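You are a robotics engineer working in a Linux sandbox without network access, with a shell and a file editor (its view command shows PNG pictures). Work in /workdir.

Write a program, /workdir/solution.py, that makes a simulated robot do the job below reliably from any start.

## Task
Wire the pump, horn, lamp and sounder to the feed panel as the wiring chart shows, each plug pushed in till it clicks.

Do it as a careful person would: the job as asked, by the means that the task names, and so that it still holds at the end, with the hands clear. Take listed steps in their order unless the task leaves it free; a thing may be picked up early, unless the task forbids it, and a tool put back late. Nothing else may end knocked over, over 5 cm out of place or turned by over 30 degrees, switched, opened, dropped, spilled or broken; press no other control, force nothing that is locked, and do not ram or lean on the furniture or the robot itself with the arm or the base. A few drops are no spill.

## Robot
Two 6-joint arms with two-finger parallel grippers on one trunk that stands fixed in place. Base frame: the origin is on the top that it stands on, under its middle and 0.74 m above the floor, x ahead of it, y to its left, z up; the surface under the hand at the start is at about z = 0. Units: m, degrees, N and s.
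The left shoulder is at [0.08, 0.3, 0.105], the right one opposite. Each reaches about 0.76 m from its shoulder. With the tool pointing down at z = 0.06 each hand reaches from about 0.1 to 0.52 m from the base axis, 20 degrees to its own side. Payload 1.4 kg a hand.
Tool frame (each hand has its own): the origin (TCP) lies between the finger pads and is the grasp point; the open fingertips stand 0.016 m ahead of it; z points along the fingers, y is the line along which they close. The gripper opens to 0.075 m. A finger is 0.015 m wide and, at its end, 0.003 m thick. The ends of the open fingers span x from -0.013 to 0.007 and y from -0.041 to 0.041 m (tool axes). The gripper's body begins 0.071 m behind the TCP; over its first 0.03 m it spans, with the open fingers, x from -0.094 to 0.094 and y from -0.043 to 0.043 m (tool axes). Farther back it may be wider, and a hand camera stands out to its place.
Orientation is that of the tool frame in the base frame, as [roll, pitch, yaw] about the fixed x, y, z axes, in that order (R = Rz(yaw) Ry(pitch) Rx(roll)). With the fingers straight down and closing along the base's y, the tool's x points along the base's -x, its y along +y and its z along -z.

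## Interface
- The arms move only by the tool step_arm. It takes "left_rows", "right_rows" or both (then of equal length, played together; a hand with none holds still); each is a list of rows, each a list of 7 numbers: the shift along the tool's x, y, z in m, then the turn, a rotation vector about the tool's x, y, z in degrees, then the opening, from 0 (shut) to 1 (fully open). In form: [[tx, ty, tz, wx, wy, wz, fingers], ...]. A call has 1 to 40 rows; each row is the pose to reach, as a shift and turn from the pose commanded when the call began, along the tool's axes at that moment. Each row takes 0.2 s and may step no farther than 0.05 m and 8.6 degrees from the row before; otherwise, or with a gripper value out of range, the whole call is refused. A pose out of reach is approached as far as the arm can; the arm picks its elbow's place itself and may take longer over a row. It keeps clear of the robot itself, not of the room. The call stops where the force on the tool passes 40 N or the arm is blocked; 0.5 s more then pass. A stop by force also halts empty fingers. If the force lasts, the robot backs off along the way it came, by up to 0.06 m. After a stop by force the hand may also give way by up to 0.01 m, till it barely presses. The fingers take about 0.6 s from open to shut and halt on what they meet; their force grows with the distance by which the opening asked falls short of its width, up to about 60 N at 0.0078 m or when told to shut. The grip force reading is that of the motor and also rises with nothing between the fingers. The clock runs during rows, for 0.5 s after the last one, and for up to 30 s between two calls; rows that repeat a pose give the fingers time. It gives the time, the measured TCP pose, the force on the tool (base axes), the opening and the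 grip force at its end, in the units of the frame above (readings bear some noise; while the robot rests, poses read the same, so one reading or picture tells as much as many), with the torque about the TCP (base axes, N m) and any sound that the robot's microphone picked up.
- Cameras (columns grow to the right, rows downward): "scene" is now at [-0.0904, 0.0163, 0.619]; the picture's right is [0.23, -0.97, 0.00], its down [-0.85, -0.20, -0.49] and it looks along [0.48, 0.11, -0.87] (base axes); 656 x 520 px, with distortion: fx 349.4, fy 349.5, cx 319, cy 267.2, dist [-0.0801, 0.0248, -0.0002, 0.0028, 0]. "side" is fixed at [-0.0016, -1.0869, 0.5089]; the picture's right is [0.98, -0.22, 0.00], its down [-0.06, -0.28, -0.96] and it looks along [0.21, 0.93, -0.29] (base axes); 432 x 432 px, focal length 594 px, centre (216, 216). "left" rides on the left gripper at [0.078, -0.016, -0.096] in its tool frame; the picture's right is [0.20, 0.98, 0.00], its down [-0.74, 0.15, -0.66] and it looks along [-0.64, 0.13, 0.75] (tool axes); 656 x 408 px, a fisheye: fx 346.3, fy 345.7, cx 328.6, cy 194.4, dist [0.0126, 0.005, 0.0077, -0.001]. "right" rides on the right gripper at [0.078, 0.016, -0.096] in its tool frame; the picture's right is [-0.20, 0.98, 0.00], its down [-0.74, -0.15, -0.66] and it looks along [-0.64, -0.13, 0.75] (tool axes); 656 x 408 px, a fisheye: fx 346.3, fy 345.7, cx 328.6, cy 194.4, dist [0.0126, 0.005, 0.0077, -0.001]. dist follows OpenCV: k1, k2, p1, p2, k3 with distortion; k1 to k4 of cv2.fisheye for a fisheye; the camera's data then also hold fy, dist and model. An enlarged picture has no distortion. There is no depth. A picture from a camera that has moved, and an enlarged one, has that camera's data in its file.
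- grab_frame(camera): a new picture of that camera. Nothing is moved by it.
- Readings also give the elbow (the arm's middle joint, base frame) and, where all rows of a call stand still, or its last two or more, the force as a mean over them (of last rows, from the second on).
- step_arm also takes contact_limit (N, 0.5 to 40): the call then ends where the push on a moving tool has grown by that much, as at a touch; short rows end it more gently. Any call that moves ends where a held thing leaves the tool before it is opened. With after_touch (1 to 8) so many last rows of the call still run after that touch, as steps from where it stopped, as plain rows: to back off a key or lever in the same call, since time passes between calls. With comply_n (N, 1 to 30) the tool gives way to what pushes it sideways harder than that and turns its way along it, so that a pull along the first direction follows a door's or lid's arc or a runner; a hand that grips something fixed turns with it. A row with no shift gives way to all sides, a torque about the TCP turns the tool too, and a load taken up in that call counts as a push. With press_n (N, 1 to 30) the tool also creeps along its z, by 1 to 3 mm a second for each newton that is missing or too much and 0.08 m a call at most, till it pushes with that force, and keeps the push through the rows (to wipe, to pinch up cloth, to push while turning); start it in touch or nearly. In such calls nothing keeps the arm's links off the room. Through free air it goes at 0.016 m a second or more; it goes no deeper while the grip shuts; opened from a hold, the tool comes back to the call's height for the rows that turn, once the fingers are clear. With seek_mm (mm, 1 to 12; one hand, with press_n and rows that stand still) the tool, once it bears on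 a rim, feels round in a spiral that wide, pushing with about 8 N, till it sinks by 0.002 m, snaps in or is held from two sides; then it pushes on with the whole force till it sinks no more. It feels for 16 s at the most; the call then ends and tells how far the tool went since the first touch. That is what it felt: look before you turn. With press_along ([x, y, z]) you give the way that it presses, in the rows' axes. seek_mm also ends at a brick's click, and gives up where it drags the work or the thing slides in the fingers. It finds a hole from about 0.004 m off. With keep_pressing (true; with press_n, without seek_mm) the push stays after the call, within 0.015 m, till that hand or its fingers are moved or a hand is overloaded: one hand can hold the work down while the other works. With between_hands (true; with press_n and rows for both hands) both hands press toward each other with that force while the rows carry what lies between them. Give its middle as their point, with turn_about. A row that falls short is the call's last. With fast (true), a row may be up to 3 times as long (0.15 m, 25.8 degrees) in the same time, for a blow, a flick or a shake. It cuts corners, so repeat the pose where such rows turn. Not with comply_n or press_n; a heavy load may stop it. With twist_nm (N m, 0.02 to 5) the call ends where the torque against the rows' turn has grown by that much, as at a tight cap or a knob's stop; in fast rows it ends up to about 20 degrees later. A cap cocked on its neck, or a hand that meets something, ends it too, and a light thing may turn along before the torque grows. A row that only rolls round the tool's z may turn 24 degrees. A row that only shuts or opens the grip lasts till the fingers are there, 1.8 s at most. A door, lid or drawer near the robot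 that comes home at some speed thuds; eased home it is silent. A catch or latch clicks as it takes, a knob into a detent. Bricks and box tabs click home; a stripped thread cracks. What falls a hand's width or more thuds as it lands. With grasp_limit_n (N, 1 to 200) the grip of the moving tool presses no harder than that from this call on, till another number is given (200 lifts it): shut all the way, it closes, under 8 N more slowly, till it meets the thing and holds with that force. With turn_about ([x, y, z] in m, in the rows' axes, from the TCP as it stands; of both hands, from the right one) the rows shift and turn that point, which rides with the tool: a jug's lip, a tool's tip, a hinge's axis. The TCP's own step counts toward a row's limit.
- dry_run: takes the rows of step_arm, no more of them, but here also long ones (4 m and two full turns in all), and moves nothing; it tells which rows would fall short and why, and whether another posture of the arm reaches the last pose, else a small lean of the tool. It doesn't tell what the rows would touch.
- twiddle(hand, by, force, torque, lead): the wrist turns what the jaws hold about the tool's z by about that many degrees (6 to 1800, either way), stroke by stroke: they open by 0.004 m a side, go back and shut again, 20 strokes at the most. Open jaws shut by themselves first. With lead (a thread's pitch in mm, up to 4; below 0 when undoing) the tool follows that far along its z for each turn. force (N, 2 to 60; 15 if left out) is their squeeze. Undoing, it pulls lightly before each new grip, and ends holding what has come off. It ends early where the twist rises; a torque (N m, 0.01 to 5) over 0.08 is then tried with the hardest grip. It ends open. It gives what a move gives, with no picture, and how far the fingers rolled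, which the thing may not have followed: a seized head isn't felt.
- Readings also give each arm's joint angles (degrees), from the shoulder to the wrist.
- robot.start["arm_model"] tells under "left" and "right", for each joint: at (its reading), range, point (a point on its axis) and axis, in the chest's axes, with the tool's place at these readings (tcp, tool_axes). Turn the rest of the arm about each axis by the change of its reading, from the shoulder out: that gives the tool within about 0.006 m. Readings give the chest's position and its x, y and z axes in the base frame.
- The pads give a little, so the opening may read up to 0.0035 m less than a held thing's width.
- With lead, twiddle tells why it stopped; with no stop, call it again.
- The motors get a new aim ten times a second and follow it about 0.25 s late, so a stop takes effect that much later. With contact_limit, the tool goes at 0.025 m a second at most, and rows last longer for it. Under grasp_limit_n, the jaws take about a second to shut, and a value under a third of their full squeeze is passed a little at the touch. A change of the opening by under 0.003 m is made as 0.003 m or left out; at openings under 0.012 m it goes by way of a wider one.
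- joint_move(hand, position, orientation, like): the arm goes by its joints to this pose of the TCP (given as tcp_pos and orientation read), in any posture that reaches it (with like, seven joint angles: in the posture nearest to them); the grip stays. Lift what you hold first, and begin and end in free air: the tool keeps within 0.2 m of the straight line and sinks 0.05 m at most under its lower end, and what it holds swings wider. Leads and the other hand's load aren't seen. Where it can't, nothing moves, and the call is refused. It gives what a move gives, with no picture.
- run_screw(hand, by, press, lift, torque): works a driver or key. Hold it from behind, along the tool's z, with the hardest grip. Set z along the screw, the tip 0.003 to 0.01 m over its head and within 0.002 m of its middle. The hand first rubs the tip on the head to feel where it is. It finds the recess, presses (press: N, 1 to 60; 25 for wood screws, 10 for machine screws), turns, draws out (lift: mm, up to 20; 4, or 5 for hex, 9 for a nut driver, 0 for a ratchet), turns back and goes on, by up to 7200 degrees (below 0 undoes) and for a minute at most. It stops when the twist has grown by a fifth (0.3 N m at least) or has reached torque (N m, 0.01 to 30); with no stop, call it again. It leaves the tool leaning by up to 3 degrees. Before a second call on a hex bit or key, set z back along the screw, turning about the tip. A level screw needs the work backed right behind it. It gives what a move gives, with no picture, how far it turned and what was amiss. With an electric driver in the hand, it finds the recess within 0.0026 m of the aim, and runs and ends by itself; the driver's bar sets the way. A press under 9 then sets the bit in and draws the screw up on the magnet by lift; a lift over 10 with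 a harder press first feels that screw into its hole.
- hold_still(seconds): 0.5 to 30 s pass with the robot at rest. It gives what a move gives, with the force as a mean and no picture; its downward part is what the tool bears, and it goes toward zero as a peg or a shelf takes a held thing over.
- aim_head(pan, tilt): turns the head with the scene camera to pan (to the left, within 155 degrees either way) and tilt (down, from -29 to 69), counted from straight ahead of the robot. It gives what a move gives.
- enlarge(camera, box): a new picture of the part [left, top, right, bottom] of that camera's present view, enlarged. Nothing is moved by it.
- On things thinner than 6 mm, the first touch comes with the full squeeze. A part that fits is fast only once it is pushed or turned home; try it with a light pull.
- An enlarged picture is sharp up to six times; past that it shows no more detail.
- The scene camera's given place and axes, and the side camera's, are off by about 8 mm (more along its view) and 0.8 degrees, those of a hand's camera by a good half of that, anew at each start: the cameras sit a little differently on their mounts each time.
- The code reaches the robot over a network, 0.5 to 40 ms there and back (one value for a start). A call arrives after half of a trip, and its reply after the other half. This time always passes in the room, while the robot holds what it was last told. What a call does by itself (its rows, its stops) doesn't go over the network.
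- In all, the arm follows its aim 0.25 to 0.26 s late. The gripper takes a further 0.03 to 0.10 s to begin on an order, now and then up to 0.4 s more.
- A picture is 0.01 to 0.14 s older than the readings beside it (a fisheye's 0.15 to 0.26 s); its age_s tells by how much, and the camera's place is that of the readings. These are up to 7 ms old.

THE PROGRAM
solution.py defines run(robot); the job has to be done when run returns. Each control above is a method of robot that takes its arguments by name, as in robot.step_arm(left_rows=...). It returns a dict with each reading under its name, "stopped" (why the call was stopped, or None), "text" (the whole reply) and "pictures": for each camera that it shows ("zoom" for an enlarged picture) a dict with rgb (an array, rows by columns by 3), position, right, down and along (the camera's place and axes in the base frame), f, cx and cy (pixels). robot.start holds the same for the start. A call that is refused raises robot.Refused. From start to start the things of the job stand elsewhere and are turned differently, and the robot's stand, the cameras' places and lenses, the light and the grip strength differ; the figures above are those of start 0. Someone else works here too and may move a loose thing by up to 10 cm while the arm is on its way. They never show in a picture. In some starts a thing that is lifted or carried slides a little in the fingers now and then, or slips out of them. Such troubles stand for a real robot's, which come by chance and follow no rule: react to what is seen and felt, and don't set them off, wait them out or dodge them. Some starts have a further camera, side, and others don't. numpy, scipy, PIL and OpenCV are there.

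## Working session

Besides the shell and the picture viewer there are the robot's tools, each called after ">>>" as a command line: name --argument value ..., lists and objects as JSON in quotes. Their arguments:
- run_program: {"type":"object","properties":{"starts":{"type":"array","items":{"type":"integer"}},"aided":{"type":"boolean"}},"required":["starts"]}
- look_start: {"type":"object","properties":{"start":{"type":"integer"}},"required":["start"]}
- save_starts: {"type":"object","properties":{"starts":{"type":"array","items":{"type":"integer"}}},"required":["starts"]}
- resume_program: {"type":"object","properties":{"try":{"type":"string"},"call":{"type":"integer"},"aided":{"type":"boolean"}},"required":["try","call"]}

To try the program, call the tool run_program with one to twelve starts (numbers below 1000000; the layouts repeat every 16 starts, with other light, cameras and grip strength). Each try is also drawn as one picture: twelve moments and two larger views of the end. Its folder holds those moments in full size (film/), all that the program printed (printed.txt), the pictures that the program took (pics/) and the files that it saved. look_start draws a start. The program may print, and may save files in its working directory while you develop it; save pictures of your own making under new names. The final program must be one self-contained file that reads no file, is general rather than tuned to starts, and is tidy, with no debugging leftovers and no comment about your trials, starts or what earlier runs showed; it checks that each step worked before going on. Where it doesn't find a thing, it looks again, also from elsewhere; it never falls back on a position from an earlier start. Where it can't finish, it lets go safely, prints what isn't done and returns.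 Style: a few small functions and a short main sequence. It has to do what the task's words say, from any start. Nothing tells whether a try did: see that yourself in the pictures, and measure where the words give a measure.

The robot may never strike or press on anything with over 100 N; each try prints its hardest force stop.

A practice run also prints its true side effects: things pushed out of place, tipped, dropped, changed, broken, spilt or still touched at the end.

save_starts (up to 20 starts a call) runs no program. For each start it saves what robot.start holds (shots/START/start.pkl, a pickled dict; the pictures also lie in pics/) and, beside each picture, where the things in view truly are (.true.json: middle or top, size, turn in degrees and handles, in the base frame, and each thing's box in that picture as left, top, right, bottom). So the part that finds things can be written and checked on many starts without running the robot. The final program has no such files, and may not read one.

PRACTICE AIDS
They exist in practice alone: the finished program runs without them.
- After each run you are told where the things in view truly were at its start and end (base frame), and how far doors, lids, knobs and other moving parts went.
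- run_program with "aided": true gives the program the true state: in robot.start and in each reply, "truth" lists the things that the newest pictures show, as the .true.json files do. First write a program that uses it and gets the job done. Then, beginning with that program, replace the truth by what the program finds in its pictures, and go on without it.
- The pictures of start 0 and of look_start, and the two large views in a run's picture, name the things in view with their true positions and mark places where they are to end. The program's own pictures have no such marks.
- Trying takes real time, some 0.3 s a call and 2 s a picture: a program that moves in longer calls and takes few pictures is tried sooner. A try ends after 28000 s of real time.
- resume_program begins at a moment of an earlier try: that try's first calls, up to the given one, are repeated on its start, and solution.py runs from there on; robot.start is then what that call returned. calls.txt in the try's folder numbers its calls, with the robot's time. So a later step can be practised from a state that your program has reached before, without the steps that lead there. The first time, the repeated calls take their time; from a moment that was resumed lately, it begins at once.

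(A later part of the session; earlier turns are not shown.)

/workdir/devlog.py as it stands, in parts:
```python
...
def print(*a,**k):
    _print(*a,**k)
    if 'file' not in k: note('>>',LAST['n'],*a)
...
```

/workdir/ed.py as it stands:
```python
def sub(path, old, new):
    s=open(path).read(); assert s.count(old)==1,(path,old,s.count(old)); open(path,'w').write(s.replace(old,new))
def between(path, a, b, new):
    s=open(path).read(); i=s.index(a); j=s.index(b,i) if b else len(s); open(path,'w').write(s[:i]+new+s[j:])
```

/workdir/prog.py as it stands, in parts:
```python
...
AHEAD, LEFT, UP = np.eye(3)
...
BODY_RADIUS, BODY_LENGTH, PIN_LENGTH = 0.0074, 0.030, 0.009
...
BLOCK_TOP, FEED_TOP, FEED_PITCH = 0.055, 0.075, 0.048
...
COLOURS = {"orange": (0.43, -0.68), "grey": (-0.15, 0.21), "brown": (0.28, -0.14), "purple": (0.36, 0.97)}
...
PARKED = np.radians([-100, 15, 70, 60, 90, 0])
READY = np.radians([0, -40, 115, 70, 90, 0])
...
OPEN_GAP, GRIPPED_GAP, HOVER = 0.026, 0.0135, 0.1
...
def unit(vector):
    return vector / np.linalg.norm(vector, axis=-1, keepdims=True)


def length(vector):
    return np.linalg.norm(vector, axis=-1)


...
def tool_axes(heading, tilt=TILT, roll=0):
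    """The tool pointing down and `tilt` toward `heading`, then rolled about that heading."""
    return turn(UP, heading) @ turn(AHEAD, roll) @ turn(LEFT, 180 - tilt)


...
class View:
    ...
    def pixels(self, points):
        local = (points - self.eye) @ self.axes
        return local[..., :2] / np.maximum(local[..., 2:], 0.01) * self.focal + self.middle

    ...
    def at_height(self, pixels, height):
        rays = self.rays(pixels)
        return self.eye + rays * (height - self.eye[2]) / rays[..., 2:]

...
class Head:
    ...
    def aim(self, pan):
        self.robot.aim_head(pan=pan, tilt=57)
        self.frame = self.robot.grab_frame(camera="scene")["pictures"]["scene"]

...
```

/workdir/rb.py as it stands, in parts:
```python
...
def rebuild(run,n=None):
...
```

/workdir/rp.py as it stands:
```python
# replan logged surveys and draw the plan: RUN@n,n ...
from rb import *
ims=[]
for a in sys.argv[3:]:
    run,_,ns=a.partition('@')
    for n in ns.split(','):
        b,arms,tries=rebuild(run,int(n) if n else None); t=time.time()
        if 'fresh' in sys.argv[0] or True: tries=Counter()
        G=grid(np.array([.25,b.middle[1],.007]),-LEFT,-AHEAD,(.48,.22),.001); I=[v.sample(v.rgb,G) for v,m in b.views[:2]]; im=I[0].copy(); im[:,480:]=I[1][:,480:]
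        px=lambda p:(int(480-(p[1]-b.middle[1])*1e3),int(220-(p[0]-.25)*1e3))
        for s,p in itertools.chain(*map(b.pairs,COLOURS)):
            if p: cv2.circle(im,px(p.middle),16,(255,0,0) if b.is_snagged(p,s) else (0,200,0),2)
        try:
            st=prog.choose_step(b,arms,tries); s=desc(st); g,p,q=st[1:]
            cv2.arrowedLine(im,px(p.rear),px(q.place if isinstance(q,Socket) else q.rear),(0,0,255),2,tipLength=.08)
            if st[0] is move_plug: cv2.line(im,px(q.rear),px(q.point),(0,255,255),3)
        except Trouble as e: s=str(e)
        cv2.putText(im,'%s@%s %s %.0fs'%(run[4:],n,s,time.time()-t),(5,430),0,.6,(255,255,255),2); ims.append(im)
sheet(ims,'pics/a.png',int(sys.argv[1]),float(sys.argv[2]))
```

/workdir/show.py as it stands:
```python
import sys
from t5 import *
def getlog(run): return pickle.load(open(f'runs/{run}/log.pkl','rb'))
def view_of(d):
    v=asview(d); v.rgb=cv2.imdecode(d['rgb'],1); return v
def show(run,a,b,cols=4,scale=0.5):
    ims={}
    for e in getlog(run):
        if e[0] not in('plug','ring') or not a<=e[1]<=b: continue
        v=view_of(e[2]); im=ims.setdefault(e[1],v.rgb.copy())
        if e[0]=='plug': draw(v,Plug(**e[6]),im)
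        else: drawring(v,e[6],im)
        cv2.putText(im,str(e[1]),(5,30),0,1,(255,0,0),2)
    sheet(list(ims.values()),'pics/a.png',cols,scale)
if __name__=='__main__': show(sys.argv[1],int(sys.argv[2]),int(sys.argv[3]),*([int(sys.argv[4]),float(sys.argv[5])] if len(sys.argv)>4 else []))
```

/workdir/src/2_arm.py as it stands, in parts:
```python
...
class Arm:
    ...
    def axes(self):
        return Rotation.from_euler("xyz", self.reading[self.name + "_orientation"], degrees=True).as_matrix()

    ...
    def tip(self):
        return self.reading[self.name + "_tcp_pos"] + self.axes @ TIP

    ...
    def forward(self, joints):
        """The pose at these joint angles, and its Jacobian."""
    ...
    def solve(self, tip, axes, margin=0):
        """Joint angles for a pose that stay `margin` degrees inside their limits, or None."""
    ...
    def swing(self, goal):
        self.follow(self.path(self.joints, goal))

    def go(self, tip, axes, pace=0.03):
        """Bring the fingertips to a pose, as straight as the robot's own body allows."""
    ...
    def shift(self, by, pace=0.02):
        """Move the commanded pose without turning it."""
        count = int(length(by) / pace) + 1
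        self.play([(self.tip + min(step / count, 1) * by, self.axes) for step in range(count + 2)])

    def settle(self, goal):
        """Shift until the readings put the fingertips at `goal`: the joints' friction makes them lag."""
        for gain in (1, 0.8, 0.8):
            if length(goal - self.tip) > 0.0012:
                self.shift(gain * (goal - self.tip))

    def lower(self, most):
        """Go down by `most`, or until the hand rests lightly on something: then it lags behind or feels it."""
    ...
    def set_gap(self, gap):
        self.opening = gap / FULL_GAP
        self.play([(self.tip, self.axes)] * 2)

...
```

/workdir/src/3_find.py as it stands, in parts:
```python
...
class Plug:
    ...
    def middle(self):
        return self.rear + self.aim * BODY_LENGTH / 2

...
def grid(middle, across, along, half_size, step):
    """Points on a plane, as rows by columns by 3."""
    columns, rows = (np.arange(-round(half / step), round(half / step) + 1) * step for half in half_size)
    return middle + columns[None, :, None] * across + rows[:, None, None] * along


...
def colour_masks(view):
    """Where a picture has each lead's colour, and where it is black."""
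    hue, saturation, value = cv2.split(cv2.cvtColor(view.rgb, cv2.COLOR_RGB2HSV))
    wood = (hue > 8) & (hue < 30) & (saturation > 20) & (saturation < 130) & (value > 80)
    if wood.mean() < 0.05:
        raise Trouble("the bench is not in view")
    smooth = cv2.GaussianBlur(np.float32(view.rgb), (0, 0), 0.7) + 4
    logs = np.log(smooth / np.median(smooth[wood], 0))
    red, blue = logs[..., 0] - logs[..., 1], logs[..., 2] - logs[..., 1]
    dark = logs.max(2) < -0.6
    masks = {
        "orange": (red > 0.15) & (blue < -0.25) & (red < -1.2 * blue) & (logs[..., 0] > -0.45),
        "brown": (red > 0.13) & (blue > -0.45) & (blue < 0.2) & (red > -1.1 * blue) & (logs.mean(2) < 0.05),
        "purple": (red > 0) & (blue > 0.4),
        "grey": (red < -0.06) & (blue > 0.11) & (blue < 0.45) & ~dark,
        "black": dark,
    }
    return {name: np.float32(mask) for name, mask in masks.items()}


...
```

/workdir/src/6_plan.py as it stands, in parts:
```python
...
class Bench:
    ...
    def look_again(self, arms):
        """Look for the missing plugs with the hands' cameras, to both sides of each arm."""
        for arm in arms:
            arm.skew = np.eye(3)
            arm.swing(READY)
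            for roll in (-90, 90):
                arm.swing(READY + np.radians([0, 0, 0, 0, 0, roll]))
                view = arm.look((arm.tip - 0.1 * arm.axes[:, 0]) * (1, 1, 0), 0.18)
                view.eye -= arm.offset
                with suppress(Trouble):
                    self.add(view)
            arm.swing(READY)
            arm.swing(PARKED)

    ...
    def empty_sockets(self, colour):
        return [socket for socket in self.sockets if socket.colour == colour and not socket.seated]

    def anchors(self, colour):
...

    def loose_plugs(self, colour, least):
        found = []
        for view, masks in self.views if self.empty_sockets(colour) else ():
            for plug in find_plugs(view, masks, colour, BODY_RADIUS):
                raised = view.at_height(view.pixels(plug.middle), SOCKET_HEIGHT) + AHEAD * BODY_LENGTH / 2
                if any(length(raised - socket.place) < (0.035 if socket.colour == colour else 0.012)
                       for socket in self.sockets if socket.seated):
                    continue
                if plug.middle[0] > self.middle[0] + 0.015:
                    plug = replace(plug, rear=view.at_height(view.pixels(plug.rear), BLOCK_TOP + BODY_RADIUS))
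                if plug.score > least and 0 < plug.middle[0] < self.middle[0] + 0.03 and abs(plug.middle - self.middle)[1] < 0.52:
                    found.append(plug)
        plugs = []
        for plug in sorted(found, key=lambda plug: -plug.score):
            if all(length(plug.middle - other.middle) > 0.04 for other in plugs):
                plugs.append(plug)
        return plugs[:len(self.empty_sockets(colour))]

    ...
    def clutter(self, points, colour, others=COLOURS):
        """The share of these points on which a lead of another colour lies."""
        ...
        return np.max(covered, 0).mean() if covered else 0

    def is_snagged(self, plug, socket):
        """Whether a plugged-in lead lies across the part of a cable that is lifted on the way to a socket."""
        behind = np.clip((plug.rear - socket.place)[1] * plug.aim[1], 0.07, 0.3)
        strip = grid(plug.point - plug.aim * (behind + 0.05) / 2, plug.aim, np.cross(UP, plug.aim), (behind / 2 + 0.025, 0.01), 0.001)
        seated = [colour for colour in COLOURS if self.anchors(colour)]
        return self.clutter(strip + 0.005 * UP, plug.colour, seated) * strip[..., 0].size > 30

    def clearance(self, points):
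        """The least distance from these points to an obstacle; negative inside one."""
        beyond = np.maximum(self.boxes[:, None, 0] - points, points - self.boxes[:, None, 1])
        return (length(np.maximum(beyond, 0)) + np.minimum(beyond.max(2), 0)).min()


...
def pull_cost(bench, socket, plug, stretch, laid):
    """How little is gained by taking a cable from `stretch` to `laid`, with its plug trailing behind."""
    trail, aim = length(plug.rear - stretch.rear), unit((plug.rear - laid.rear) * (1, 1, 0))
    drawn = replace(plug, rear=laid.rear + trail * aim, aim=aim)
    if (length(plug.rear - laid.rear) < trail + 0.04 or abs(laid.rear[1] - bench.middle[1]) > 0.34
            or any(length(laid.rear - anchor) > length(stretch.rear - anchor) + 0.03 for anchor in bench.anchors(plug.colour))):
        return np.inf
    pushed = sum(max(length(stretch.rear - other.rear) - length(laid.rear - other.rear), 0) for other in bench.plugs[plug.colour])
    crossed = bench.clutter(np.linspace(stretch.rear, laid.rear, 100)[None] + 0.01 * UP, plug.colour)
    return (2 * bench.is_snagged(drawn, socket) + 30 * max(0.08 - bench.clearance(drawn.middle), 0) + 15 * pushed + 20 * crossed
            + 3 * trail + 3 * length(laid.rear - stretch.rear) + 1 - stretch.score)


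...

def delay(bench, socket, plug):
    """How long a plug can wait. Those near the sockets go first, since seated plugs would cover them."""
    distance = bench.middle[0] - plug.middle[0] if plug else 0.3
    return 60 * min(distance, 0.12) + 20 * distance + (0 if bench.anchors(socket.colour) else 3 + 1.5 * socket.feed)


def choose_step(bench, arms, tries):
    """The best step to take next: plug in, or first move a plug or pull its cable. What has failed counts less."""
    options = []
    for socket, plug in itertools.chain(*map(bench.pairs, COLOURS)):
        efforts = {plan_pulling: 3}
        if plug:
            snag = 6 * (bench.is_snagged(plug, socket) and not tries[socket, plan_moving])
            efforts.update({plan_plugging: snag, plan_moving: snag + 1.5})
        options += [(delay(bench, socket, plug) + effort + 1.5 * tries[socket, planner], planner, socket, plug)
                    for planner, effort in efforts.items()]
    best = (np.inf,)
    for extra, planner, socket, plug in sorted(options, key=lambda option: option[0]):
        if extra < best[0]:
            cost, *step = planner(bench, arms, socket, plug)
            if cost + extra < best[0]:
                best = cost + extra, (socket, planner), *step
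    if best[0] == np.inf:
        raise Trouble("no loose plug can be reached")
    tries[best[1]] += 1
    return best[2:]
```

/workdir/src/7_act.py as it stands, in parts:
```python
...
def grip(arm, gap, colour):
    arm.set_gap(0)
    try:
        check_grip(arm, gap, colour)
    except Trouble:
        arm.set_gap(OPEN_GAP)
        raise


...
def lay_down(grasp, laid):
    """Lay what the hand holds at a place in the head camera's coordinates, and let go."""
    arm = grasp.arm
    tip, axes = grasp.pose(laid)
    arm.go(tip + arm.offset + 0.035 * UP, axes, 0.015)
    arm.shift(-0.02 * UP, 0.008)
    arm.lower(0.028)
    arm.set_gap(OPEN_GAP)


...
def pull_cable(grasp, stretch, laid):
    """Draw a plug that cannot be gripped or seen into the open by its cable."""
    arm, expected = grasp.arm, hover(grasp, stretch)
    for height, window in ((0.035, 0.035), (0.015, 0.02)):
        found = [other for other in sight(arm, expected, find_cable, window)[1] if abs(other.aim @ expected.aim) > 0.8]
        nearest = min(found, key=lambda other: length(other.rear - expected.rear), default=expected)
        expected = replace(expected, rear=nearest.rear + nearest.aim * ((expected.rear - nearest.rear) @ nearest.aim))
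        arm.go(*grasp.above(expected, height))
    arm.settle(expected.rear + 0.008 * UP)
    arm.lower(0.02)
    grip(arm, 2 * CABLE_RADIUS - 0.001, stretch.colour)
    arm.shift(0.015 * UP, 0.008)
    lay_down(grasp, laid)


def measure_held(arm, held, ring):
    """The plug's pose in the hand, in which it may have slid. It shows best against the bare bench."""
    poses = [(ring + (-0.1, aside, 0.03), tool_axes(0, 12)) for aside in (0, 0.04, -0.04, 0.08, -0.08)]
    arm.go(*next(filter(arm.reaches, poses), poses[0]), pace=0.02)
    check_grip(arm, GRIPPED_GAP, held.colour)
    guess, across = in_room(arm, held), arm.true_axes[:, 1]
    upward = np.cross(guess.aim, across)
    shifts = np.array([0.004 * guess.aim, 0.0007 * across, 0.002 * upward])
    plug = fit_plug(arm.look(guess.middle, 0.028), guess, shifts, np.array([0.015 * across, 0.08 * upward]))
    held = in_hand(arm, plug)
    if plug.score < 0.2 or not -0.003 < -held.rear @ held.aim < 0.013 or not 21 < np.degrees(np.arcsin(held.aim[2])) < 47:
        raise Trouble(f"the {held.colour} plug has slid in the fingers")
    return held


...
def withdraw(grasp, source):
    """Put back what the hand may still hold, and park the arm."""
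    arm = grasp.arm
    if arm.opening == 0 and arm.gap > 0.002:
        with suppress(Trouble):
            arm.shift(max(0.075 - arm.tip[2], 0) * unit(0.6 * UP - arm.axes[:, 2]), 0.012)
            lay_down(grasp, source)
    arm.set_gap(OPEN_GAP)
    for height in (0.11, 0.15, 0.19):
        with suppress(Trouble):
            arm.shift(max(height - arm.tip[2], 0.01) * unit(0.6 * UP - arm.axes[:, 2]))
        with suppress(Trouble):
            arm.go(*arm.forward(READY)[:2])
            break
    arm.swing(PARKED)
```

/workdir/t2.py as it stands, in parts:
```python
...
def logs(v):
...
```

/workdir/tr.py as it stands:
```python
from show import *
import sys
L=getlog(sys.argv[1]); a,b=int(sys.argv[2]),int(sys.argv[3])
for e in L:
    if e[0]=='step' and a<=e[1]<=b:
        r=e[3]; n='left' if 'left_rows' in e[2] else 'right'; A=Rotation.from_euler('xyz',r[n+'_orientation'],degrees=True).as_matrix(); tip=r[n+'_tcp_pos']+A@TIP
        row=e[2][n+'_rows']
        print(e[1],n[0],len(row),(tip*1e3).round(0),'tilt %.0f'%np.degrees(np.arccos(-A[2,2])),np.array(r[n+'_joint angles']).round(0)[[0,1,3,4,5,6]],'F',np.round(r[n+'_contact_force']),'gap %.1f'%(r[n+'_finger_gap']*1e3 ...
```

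View /workdir/pics/a.png

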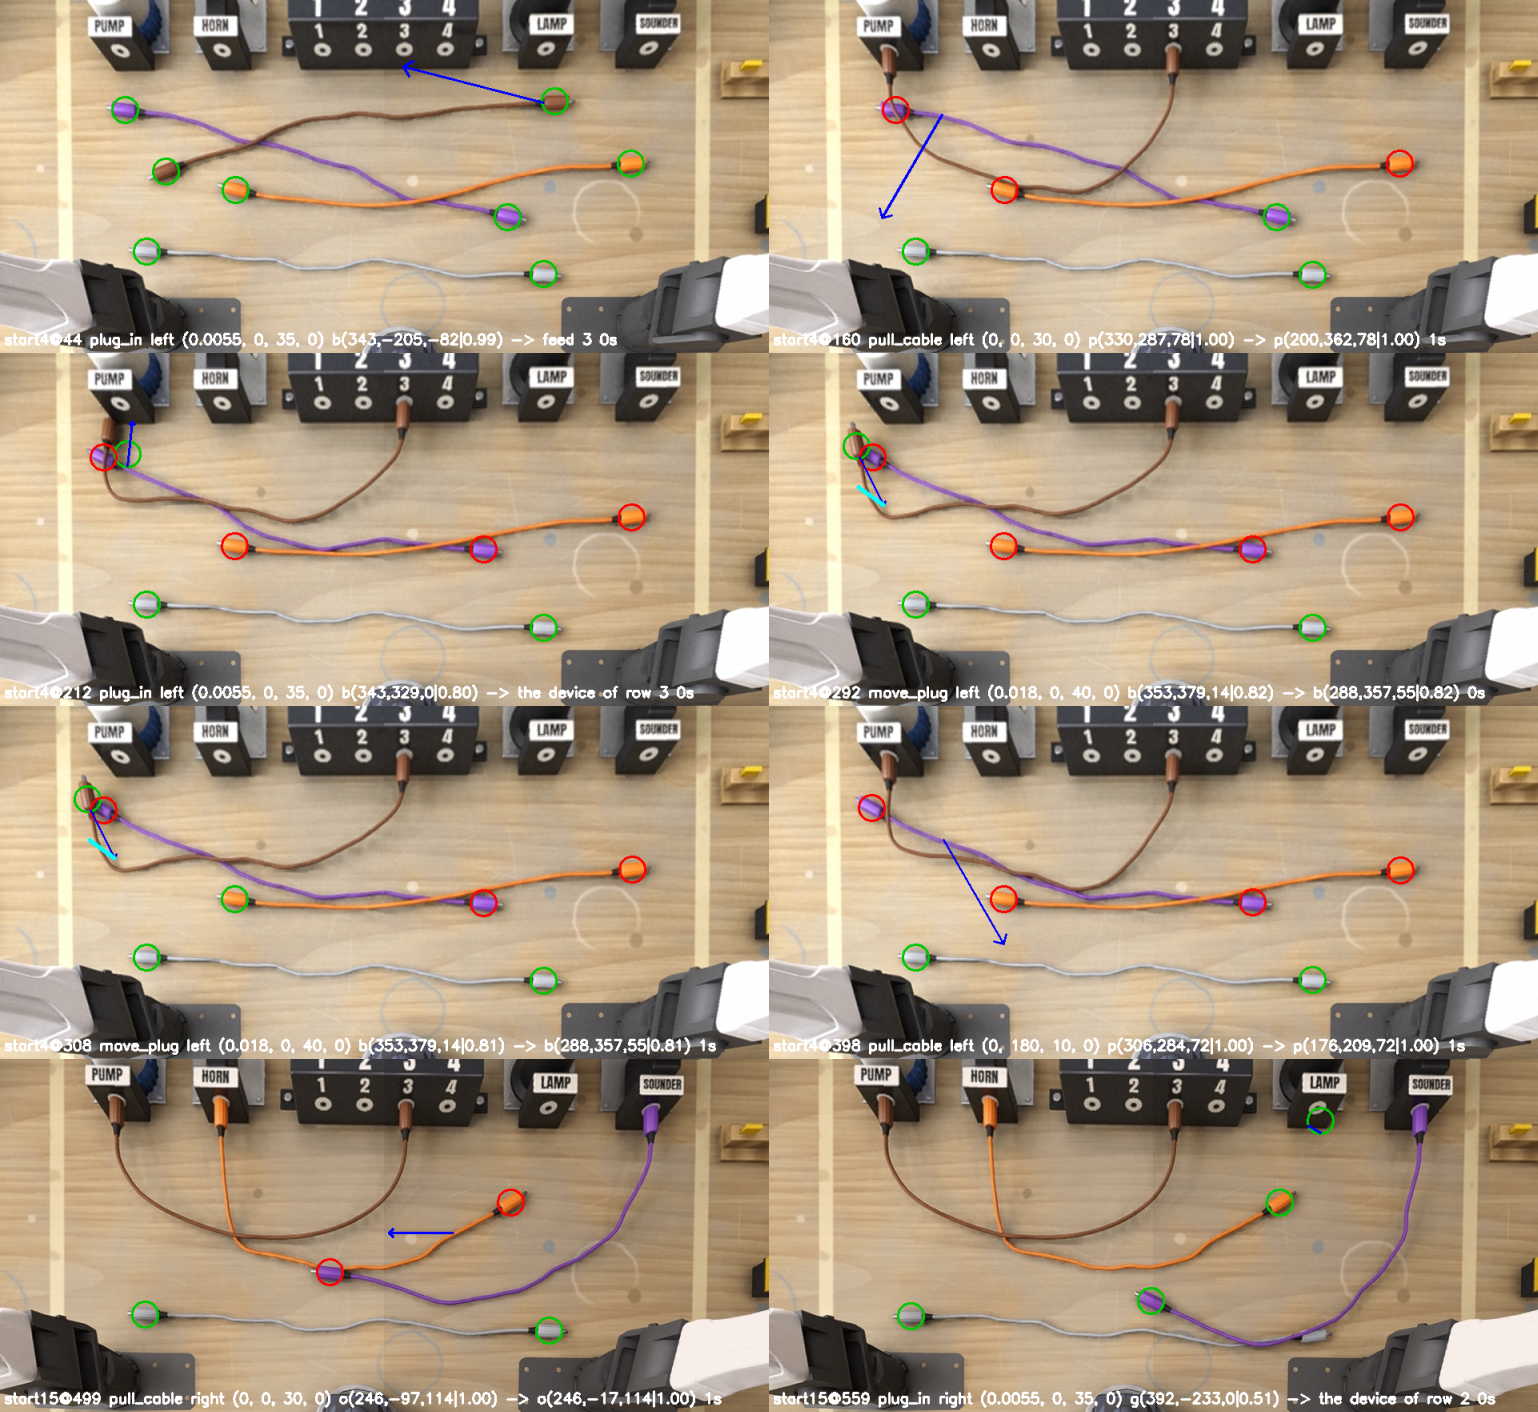

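```bash
cd /workdir && sed -n '1p' runs/025_start2/dev.txt; awk '/^DO 265/,/^DO 405/' runs/025_start2/dev.txt | cut -c1-170; python3 tr.py 025_start2 275 295; sed -n '279,286p' runs/025_start2/calls.txt; echo; python3 tr.py 025_start11 310 328; python3 tr.py 025_start15 154 172; python3 tr.py 025_start4 308 326
```

```text
[('o', array([428.,  94.,  35.])), ('o', array([431., 214.,  35.])), ('g', array([427.,  45.,  35.])), ('g', array([ 421., -172.,   35.])), ('b', array([426.,  -4.,  35.])), ('b', array([435., 336.,  35.])), ('p', array([424., -52.,  35.])), ('p', array([ 418., -292.,   35.]))] [array([ 6.5, -7.6,  5.6]), array([-2.6,  7.3,  3.5])] ['l35r35', 'l35', 'l35r35', 'l35r35', 'l35r35', 'l35', 'l35r35', 'r35']
DO 265 plug_in grey left (0.0055, 0, 35, 0) [ 179.5 -269.1    7.4] -90 -> the device of row 2 2s dry-0 T870
  fit 269 grey 0.55 moved [0.1 7.4 4.4] hd -84.9 pitch 3.2 | est-true [-12.  -17.2  10.1] -90 0
  fit 272 grey 0.57 moved [-0.8  3.5 -1.4] hd -84.6 pitch 3.1 | est-true [-12.7 -13.7   8.8] -90 0
  fit 274 grey 0.57 moved [ 1.4  1.  -0.7] hd -84.7 pitch 3.2 | est-true [-11.3 -12.7   8.1] -90 0
  fit 280 grey 0.58 moved [1.7 2.1 0.2] hd -84.7 pitch 3.1 | est-true [ -9.7 -10.6   8.3] -90 0
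>> 282 Starting afresh: a pose is out of the left arm's reach.
DO 334 plug_in grey left (0.0055, 0, 35, 0) [ 190.9 -262.2    7.4] -98 -> the device of row 2 11s dry-0 T1047
  fit 338 grey 0.55 moved [1.5 5.2 2.9] hd -89.7 pitch 3.0 | est-true [-12.2 -15.6   8.6] -95 0
  fit 341 grey 0.56 moved [-0.5  3.5  0.4] hd -89.4 pitch 3.2 | est-true [-12.6 -12.1   9.1] -95 0
  fit 344 grey 0.56 moved [ 2.3  2.4 -2.4] hd -89.5 pitch 2.9 | est-true [-10.3  -9.6   6.6] -95 0
  fit 351 grey 0.58 moved [0.1 0.2 1.3] hd -89.5 pitch 3.1 | est-true [-10.3  -9.4   8. ] -95 0
>> 353 Starting afresh: a pose is out of the left arm's reach.
DO 405 move_plug grey left (0.004, 0, 40, 0) [ 203.7 -261.4    7.4] -98 -> [ 198.  -231.4    7.4] -98 11s dry-0 T1231
275 l 2 [ 176. -273.   19.] tilt 35 [78. 52. 54. 39. 85. -7.] F [-3. 12. -0.] gap 26.4
276 l 2 [ 177. -274.   17.] tilt 35 [78. 52. 54. 39. 85. -7.] F [-0.  1.  3.] gap 26.4
277 l 2 [ 177. -274.   14.] tilt 35 [78. 52. 54. 38. 85. -7.] F [ 0. -2.  2.] gap 26.4
278 l 2 [ 177. -275.   13.] tilt 35 [78. 52. 55. 38. 85. -7.] F [0. 0. 3.] gap 26.4
279 l 2 [ 177. -275.   12.] tilt 35 [78. 52. 55. 37. 85. -7.] F [ 1. -6.  9.] gap 26.4
281 l 1 [ 176. -276.   11.] tilt 36 [78. 52. 55. 37. 85. -7.] F [-2.  8.  2.] gap 13.2
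282 l 6 [ 175. -261.   52.] tilt 36 [77. 47. 56. 42. 85. -7.] F [ 1. -1. -3.] gap 13.2
283 l 3 [ 174. -252.   72.] tilt 36 [77. 44. 55. 45. 85. -7.] F [ 0. -1. -4.] gap 13.2
285 l 6 [ 187. -267.   50.] tilt 35 [ 76.  51.  49.  46.  83. -11.] F [-3. 12. -2.] gap 13.2
286 l 4 [ 187. -262.   24.] tilt 34 [ 76.  51.  54.  42.  83. -11.] F [ 2. -9.  2.] gap 13.2
287 l 2 [ 187. -262.   20.] tilt 34 [ 76.  51.  55.  41.  83. -11.] F [  2. -11.  -0.] gap 13.2
288 l 2 [ 187. -262.   19.] tilt 34 [ 76.  51.  56.  40.  83. -11.] F [ 2. -8.  2.] gap 13.2
289 l 2 [ 187. -262.   15.] tilt 34 [ 76.  51.  56.  39.  83. -11.] F [ 2. -9.  1.] gap 13.2
290 l 2 [ 187. -263.   14.] tilt 34 [ 76.  51.  56.  39.  83. -11.] F [ 1. -7.  1.] gap 13.2
291 l 2 [ 187. -262.   12.] tilt 34 [ 76.  51.  57.  39.  83. -11.] F [ 1. -7.  3.] gap 13.2
292 l 2 [ 187. -262.   12.] tilt 34 [ 76.  51.  57.  38.  83. -11.] F [ 2. -8.  6.] gap 13.2
293 l 2 [ 187. -262.   11.] tilt 34 [ 76.  51.  58.  38.  83. -11.] F [ 1. -7.  6.] gap 13.2
294 l 1 [ 189. -264.   11.] tilt 35 [ 76.  51.  58.  37.  83. -11.] F [-1.  4.  4.] gap 26.2
295 l 1 [ 189. -264.   11.] tilt 35 [ 76.  51.  58.  37.  83. -11.] F [-1.  4.  3.] gap 26.2
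279 442.1 s step_arm
280 442.1 s enlarge
281 443.4 s step_arm
282 445.1 s step_arm
283 446.3 s step_arm
284 446.3 s dry_run
285 448.0 s step_arm
286 449.5 s step_arm

311 r 29 [ 241. -305.  187.] tilt 36 [ -2. -40. 116.  68.  89.  -2.] F [ 2. -1.  3.] gap 25.6
313 r 19 [222.  39.  69.] tilt 29 [ 60.   9. 105.  42.  73. -31.] F [-2. -2. -0.] gap 25.6
316 r 6 [228.  67.  14.] tilt 30 [ 61.  17. 108.  29.  73. -31.] F [ 0. -1.  2.] gap 25.6
319 r 4 [226.  67.  -4.] tilt 30 [ 62.  19. 110.  26.  73. -31.] F [-2. -6. 18.] gap 25.3
320 r 2 [228.  74.  -7.] tilt 30 [ 62.  21. 108.  26.  74. -30.] F [ -4. -14.  23.] gap 25.3
321 r 2 [228.  74.  -9.] tilt 29 [ 62.  21. 108.  26.  74. -30.] F [ -6. -15.  25.] gap 25.2
322 r 2 [228.  74.  -9.] tilt 29 [ 62.  22. 107.  27.  74. -30.] F [ -5. -17.  28.] gap 25.2
323 r 2 [228.  74. -10.] tilt 29 [ 62.  22. 107.  27.  74. -30.] F [ -4. -15.  32.] gap 25.0
324 r 1 [238.  81. -10.] tilt 30 [ 62.  22. 107.  25.  75. -30.] F [ -1. -11.  24.] gap 0.0
325 r 1 [245.  89.  -9.] tilt 32 [ 62.  23. 107.  22.  75. -31.] F [ 1. -6. 18.] gap 25.6
326 r 1 [245.  90.  -9.] tilt 32 [ 62.  23. 107.  22.  75. -31.] F [ 1. -6. 18.] gap 25.6
327 r 7 [241.  50.  93.] tilt 31 [ 58.  11.  98.  46.  72. -34.] F [-1.  2. -2.] gap 26.0
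155 r 29 [ 241. -304.  188.] tilt 36 [ -1. -40. 116.  69.  90.  -1.] F [ 1. -2.  2.] gap 26.5
157 r 19 [ 250. -124.   82.] tilt 30 [ 33. -10. 120.  59.  62. -65.] F [-3. -1. -2.] gap 26.5
160 r 7 [244. -96.  25.] tilt 31 [ 39.  -5. 130.  41.  63. -61.] F [ 1. -2.  3.] gap 26.5
163 r 4 [247. -93.   4.] tilt 30 [ 39.  -3. 132.  36.  63. -60.] F [ 1. -2.  2.] gap 26.5
164 r 2 [245. -90.   1.] tilt 30 [ 40.  -2. 132.  35.  64. -58.] F [-1. -4.  5.] gap 26.5
165 r 2 [246. -90.   1.] tilt 30 [ 40.  -2. 132.  35.  64. -58.] F [-4. -6.  4.] gap 26.5
166 r 2 [246. -89.   1.] tilt 30 [ 40.  -1. 132.  35.  64. -58.] F [-3. -6.  3.] gap 26.5
167 r 2 [246. -89.   1.] tilt 30 [ 40.  -1. 132.  35.  64. -58.] F [ 0. -3.  8.] gap 26.5
168 r 2 [246. -89.  -0.] tilt 30 [ 40.  -1. 132.  35.  64. -58.] F [ 2. -5. 16.] gap 26.5
169 r 1 [234. -91.  -0.] tilt 30 [ 40.  -2. 132.  36.  63. -56.] F [-4. -6. 22.] gap 0.0
170 r 1 [234. -91.   1.] tilt 31 [ 40.  -2. 132.  37.  62. -56.] F [ 1. -0.  0.] gap 25.9
171 r 1 [234. -91.   1.] tilt 31 [ 40.  -2. 132.  37.  62. -56.] F [ 0. -0.  2.] gap 25.9
172 r 7 [ 260. -120.   98.] tilt 30 [ 32.  -6. 112.  64.  61. -65.] F [ 0.  1. -4.] gap 26.0
309 l 29 [243. 302. 190.] tilt 36 [ -1. -39. 115.  69.  90.  -1.] F [1. 2. 4.] gap 25.5
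311 l 30 [257. 374.  76.] tilt 29 [ -32.   -9.  120.   77.   62. -105.] F [-2. -2. -1.] gap 25.5
314 l 7 [258. 350.  18.] tilt 30 [ -27.   -9.  134.   61.   60. -101.] F [-1.  2.  3.] gap 25.5
317 l 5 [267. 339.  -3.] tilt 30 [-23.  -6. 136.  54.  60. -96.] F [-2.  6.  9.] gap 25.5
318 l 2 [267. 340.  -3.] tilt 29 [-22.  -5. 136.  54.  62. -94.] F [-6.  8. 19.] gap 25.8
319 l 2 [267. 340.  -4.] tilt 27 [-21.  -4. 135.  54.  63. -92.] F [-7.  8. 20.] gap 25.8
320 l 2 [267. 340.  -4.] tilt 26 [-20.  -4. 134.  54.  65. -91.] F [-7. 11. 23.] gap 25.8
321 l 2 [267. 340.  -5.] tilt 26 [-20.  -3. 134.  54.  65. -91.] F [-8.  9. 30.] gap 25.8
322 l 1 [263. 336.  -2.] tilt 27 [-20.  -4. 134.  56.  64. -90.] F [-2.  2. 10.] gap 4.6
323 l 8 [257. 355.  69.] tilt 27 [-25.  -7. 120.  76.  64. -96.] F [ 0. -3. -4.] gap 1.9
325 l 12 [270. 344.  18.] tilt 29 [-23.  -8. 133.  58.  62. -96.] F [2. 1. 1.] gap 1.9
326 l 4 [271. 344.  -2.] tilt 29 [-23.  -6. 136.  53.  62. -96.] F [-1.  1.  3.] gap 1.9
```

```bash
cd /workdir && cat > e9.py <<'E'
from ed import *
sub('src/3_find.py','''    masks = {
        "orange": (red > 0.15) & (blue < -0.25) & (red < -1.2 * blue) & (logs[..., 0] > -0.45),
        "brown": (red > 0.13) & (blue > -0.45) & (blue < 0.2) & (red > -1.1 * blue) & (logs.mean(2) < 0.05),
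''','''    orange = (red > 0.15) & (blue < -0.25) & (red < -1.2 * blue) & (logs[..., 0] > -0.45)
    fringe = cv2.blur(np.float32(orange), (5, 5)) > 0.1
    masks = {
        "orange": orange,
        "brown": (red > 0.13) & (blue > -0.45) & (blue < 0.2) & (red > -1.1 * blue) & (logs.mean(2) < 0.05) & ~fringe,
''')
between('src/6_plan.py','    def is_snagged(','    def clearance(','''    def crosses_loop(self, start, end):
        """Whether a lead that is plugged in at both ends lies across the way between two points."""
        loops, way = [colour for colour in COLOURS if not self.empty_sockets(colour)], unit(end - start)
        strip = grid((start + end) / 2 + 0.005 * UP, way, np.cross(UP, way), (length(end - start) / 2 + 0.01, 0.01), 0.001)
        return self.clutter(strip, None, loops) * strip[..., 0].size > 30

    def is_snagged(self, plug, socket):
        """Whether such a loop lies across the part of a cable that is lifted on the way to a socket."""
        behind = np.clip((plug.rear - socket.place)[1] * plug.aim[1], 0.07, 0.3)
        return self.crosses_loop(plug.rear + BODY_LENGTH * plug.aim, plug.rear - behind * plug.aim)

''')
sub('src/6_plan.py','''                if plug.middle[0] > self.middle[0] + 0.015:
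                    plug = replace(plug, rear=view.at_height(view.pixels(plug.rear), BLOCK_TOP + BODY_RADIUS))
''','''                if plug.middle[0] > self.middle[0] + 0.015:
                    on_top = view.at_height(view.pixels(plug.rear), BLOCK_TOP + BODY_RADIUS)
                    plug = replace(plug, rear=on_top, score=plug.score - 0.25)
''')
sub('src/6_plan.py','''    return (2 * bench.is_snagged(drawn, socket) + 30 * max(0.08 - bench.clearance(drawn.middle), 0) + 15 * pushed + 20 * crossed
            + 3 * trail + 3 * length(laid.rear - stretch.rear) + 1 - stretch.score)
''','''    return (15 * bench.crosses_loop(stretch.rear, laid.rear) + 2 * bench.is_snagged(drawn, socket)
            + 30 * max(0.08 - bench.clearance(drawn.middle), 0) + 15 * pushed + 20 * crossed
            + 3 * trail + 3 * length(laid.rear - stretch.rear) + 1 - stretch.score)
''')
between('src/6_plan.py','def delay(','def choose_step(','''def delay(bench, socket):
    """How long a socket can wait. Leads near the sockets go first, since seated plugs would cover them.

    The device's end comes before the feed's, and wide loops are closed last, as they lie taut across the other leads.
    """
    distance = min((bench.middle[0] - plug.middle[0] for plug in bench.plugs[socket.colour]), default=0.3)
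    closing = [3 + 10 * length(anchor - socket.place) for anchor in bench.anchors(socket.colour)]
    return 60 * min(distance, 0.12) + 20 * distance + max(closing, default=6 * socket.feed)


''')
sub('src/6_plan.py','delay(bench, socket, plug) + effort','delay(bench, socket) + effort')
sub('src/7_act.py','''    arm.shift(-0.02 * UP, 0.008)
    arm.lower(0.028)
''','''    arm.shift(-0.012 * UP, 0.008)
    arm.lower(0.036)
''')
sub('src/7_act.py','((0.035, 0.035), (0.015, 0.02))','((0.05, 0.035), (0.032, 0.02))')
sub('src/7_act.py','''    arm.settle(expected.rear + 0.008 * UP)
    arm.lower(0.02)
''','''    arm.settle(expected.rear + 0.02 * UP)
    arm.lower(0.035)
''')
sub('src/7_act.py','''    poses = [(ring + (-0.1, aside, 0.03), tool_axes(0, 12)) for aside in (0, 0.04, -0.04, 0.08, -0.08)]
''','''    poses = [(ring + (-0.1, aside, 0.03), tool_axes(0, 12)) for aside in sorted(np.arange(-5, 6) * 0.04, key=abs)]
''')
between('src/7_act.py','''    arm.set_gap(OPEN_GAP)
    for height in (0.11''','''    arm.swing(PARKED)''','''    for height in (0.11, 0.15, 0.19):
        with suppress(Trouble):
            arm.set_gap(OPEN_GAP)
        with suppress(Trouble):
            arm.shift(max(height - arm.tip[2], 0.01) * unit(0.6 * UP - arm.axes[:, 2]))
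        with suppress(Trouble):
            arm.go(*arm.forward(READY)[:2])
            break
''')
E
python3 e9.py && ./mk.sh devlog.py && cat > t20.py <<'E'
from rb import *
import glob
for run in sorted(glob.glob('runs/025_start*')):
    run=run.split('/')[1]; b,arms,tries=rebuild(run,0); out=[]
    for s in b.sockets:
        for arm in s.tilts:
            ring=s.place+arm.offset
            ok=[a for a in sorted(np.arange(-5,6)*.04,key=abs) if arm.solve(ring+(-.1,a,.03),tool_axes(0,12),5) is not None]
            if not ok or abs(ok[0])>0: out.append('%s %s y%.2f %s'%(arm.name[0],s.name[-6:],s.place[1],ok[:1]))
    print(run,'%.2f %.2f'%tuple(b.middle[:2]),[ (a.offset*1e3).round() for a in arms],out)
E
python3 t20.py
```

```text
025_start0 0.42 0.10 [array([ 4., 10.,  2.]), array([ 7., 21.,  1.])] ['r feed 2 y0.13 [np.float64(-0.08)]', 'r feed 3 y0.08 [np.float64(-0.04)]']
025_start1 0.36 0.08 [array([ 16., -15.,   4.]), array([-9., 19.,  6.])] ['r feed 1 y0.15 [np.float64(-0.08)]', 'r feed 2 y0.10 [np.float64(-0.04)]', 'l  row 2 y-0.11 [np.float64(0.04)]']
025_start10 0.37 0.11 [array([ -3.,  16., -14.]), array([ 1.,  8., -2.])] ['r feed 1 y0.18 [np.float64(-0.08)]', 'r feed 2 y0.14 [np.float64(-0.04)]', 'l  row 4 y-0.20 [np.float64(0.08)]']
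025_start11 0.42 -0.03 [array([  9.,   9., -13.]), array([ 10., -22., -20.])] ['r  row 1 y0.16 [np.float64(-0.04)]']
025_start12 0.43 -0.02 [array([-2., -7.,  1.]), array([-5., 11., 10.])] ['r  row 1 y0.16 [np.float64(-0.12)]', 'l feed 4 y-0.10 [np.float64(0.04)]']
025_start14 0.32 0.02 [array([  9., -12.,   4.]), array([14., -7., -2.])] ['r  row 1 y0.21 [np.float64(-0.08)]', 'l  row 2 y-0.17 [np.float64(0.08)]']
025_start15 0.39 -0.02 [array([-18., -21.,   9.]), array([-11., -17.,  -8.])] ['r  row 1 y0.17 [np.float64(-0.04)]', 'l feed 4 y-0.10 [np.float64(0.04)]']
025_start2 0.43 0.02 [array([ 6., -8.,  6.]), array([-3.,  7.,  4.])] ['r feed 1 y0.09 [np.float64(-0.04)]', 'l  row 2 y-0.17 [np.float64(0.12)]']
025_start3 0.43 -0.04 [array([-6., -2.,  3.]), array([ 1., 11.,  6.])] ['r  row 1 y0.16 [np.float64(-0.08)]', 'l feed 4 y-0.11 [np.float64(0.04)]']
025_start4 0.39 0.01 [array([ -4.,  38., -15.]), array([-7., 22.,  9.])] ['l  row 2 y-0.18 [np.float64(0.04)]']
025_start5 0.41 -0.03 [array([22., -1., -0.]), array([ 23., -10.,  -4.])] ['r  row 1 y0.16 [np.float64(-0.08)]', 'l feed 4 y-0.10 [np.float64(0.04)]']
025_start8 0.32 0.03 [array([ -6., -31.,  10.]), array([  2., -10.,  -1.])] ['r  row 1 y0.21 [np.float64(-0.08)]', 'l  row 2 y-0.16 [np.float64(0.08)]']
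```

```bash
cd /workdir && python3 - <<'E'
from ed import *
sub('src/7_act.py','arm.lower(0.036)','arm.lower(0.04)')
sub('src/7_act.py','''    arm.settle(expected.rear + 0.02 * UP)
    arm.lower(0.035)
''','''    arm.settle(expected.rear + 0.023 * UP)
    arm.lower(0.045)
''')
sub('src/7_act.py','((0.05, 0.035), (0.032, 0.02))','((0.05, 0.035), (0.035, 0.02))')
E
./mk.sh devlog.py; python3 rp.py 2 0.8 025_start2@111,170,211 025_start4@44,160,398 025_start15@499,559
```

```text
(no output)
```

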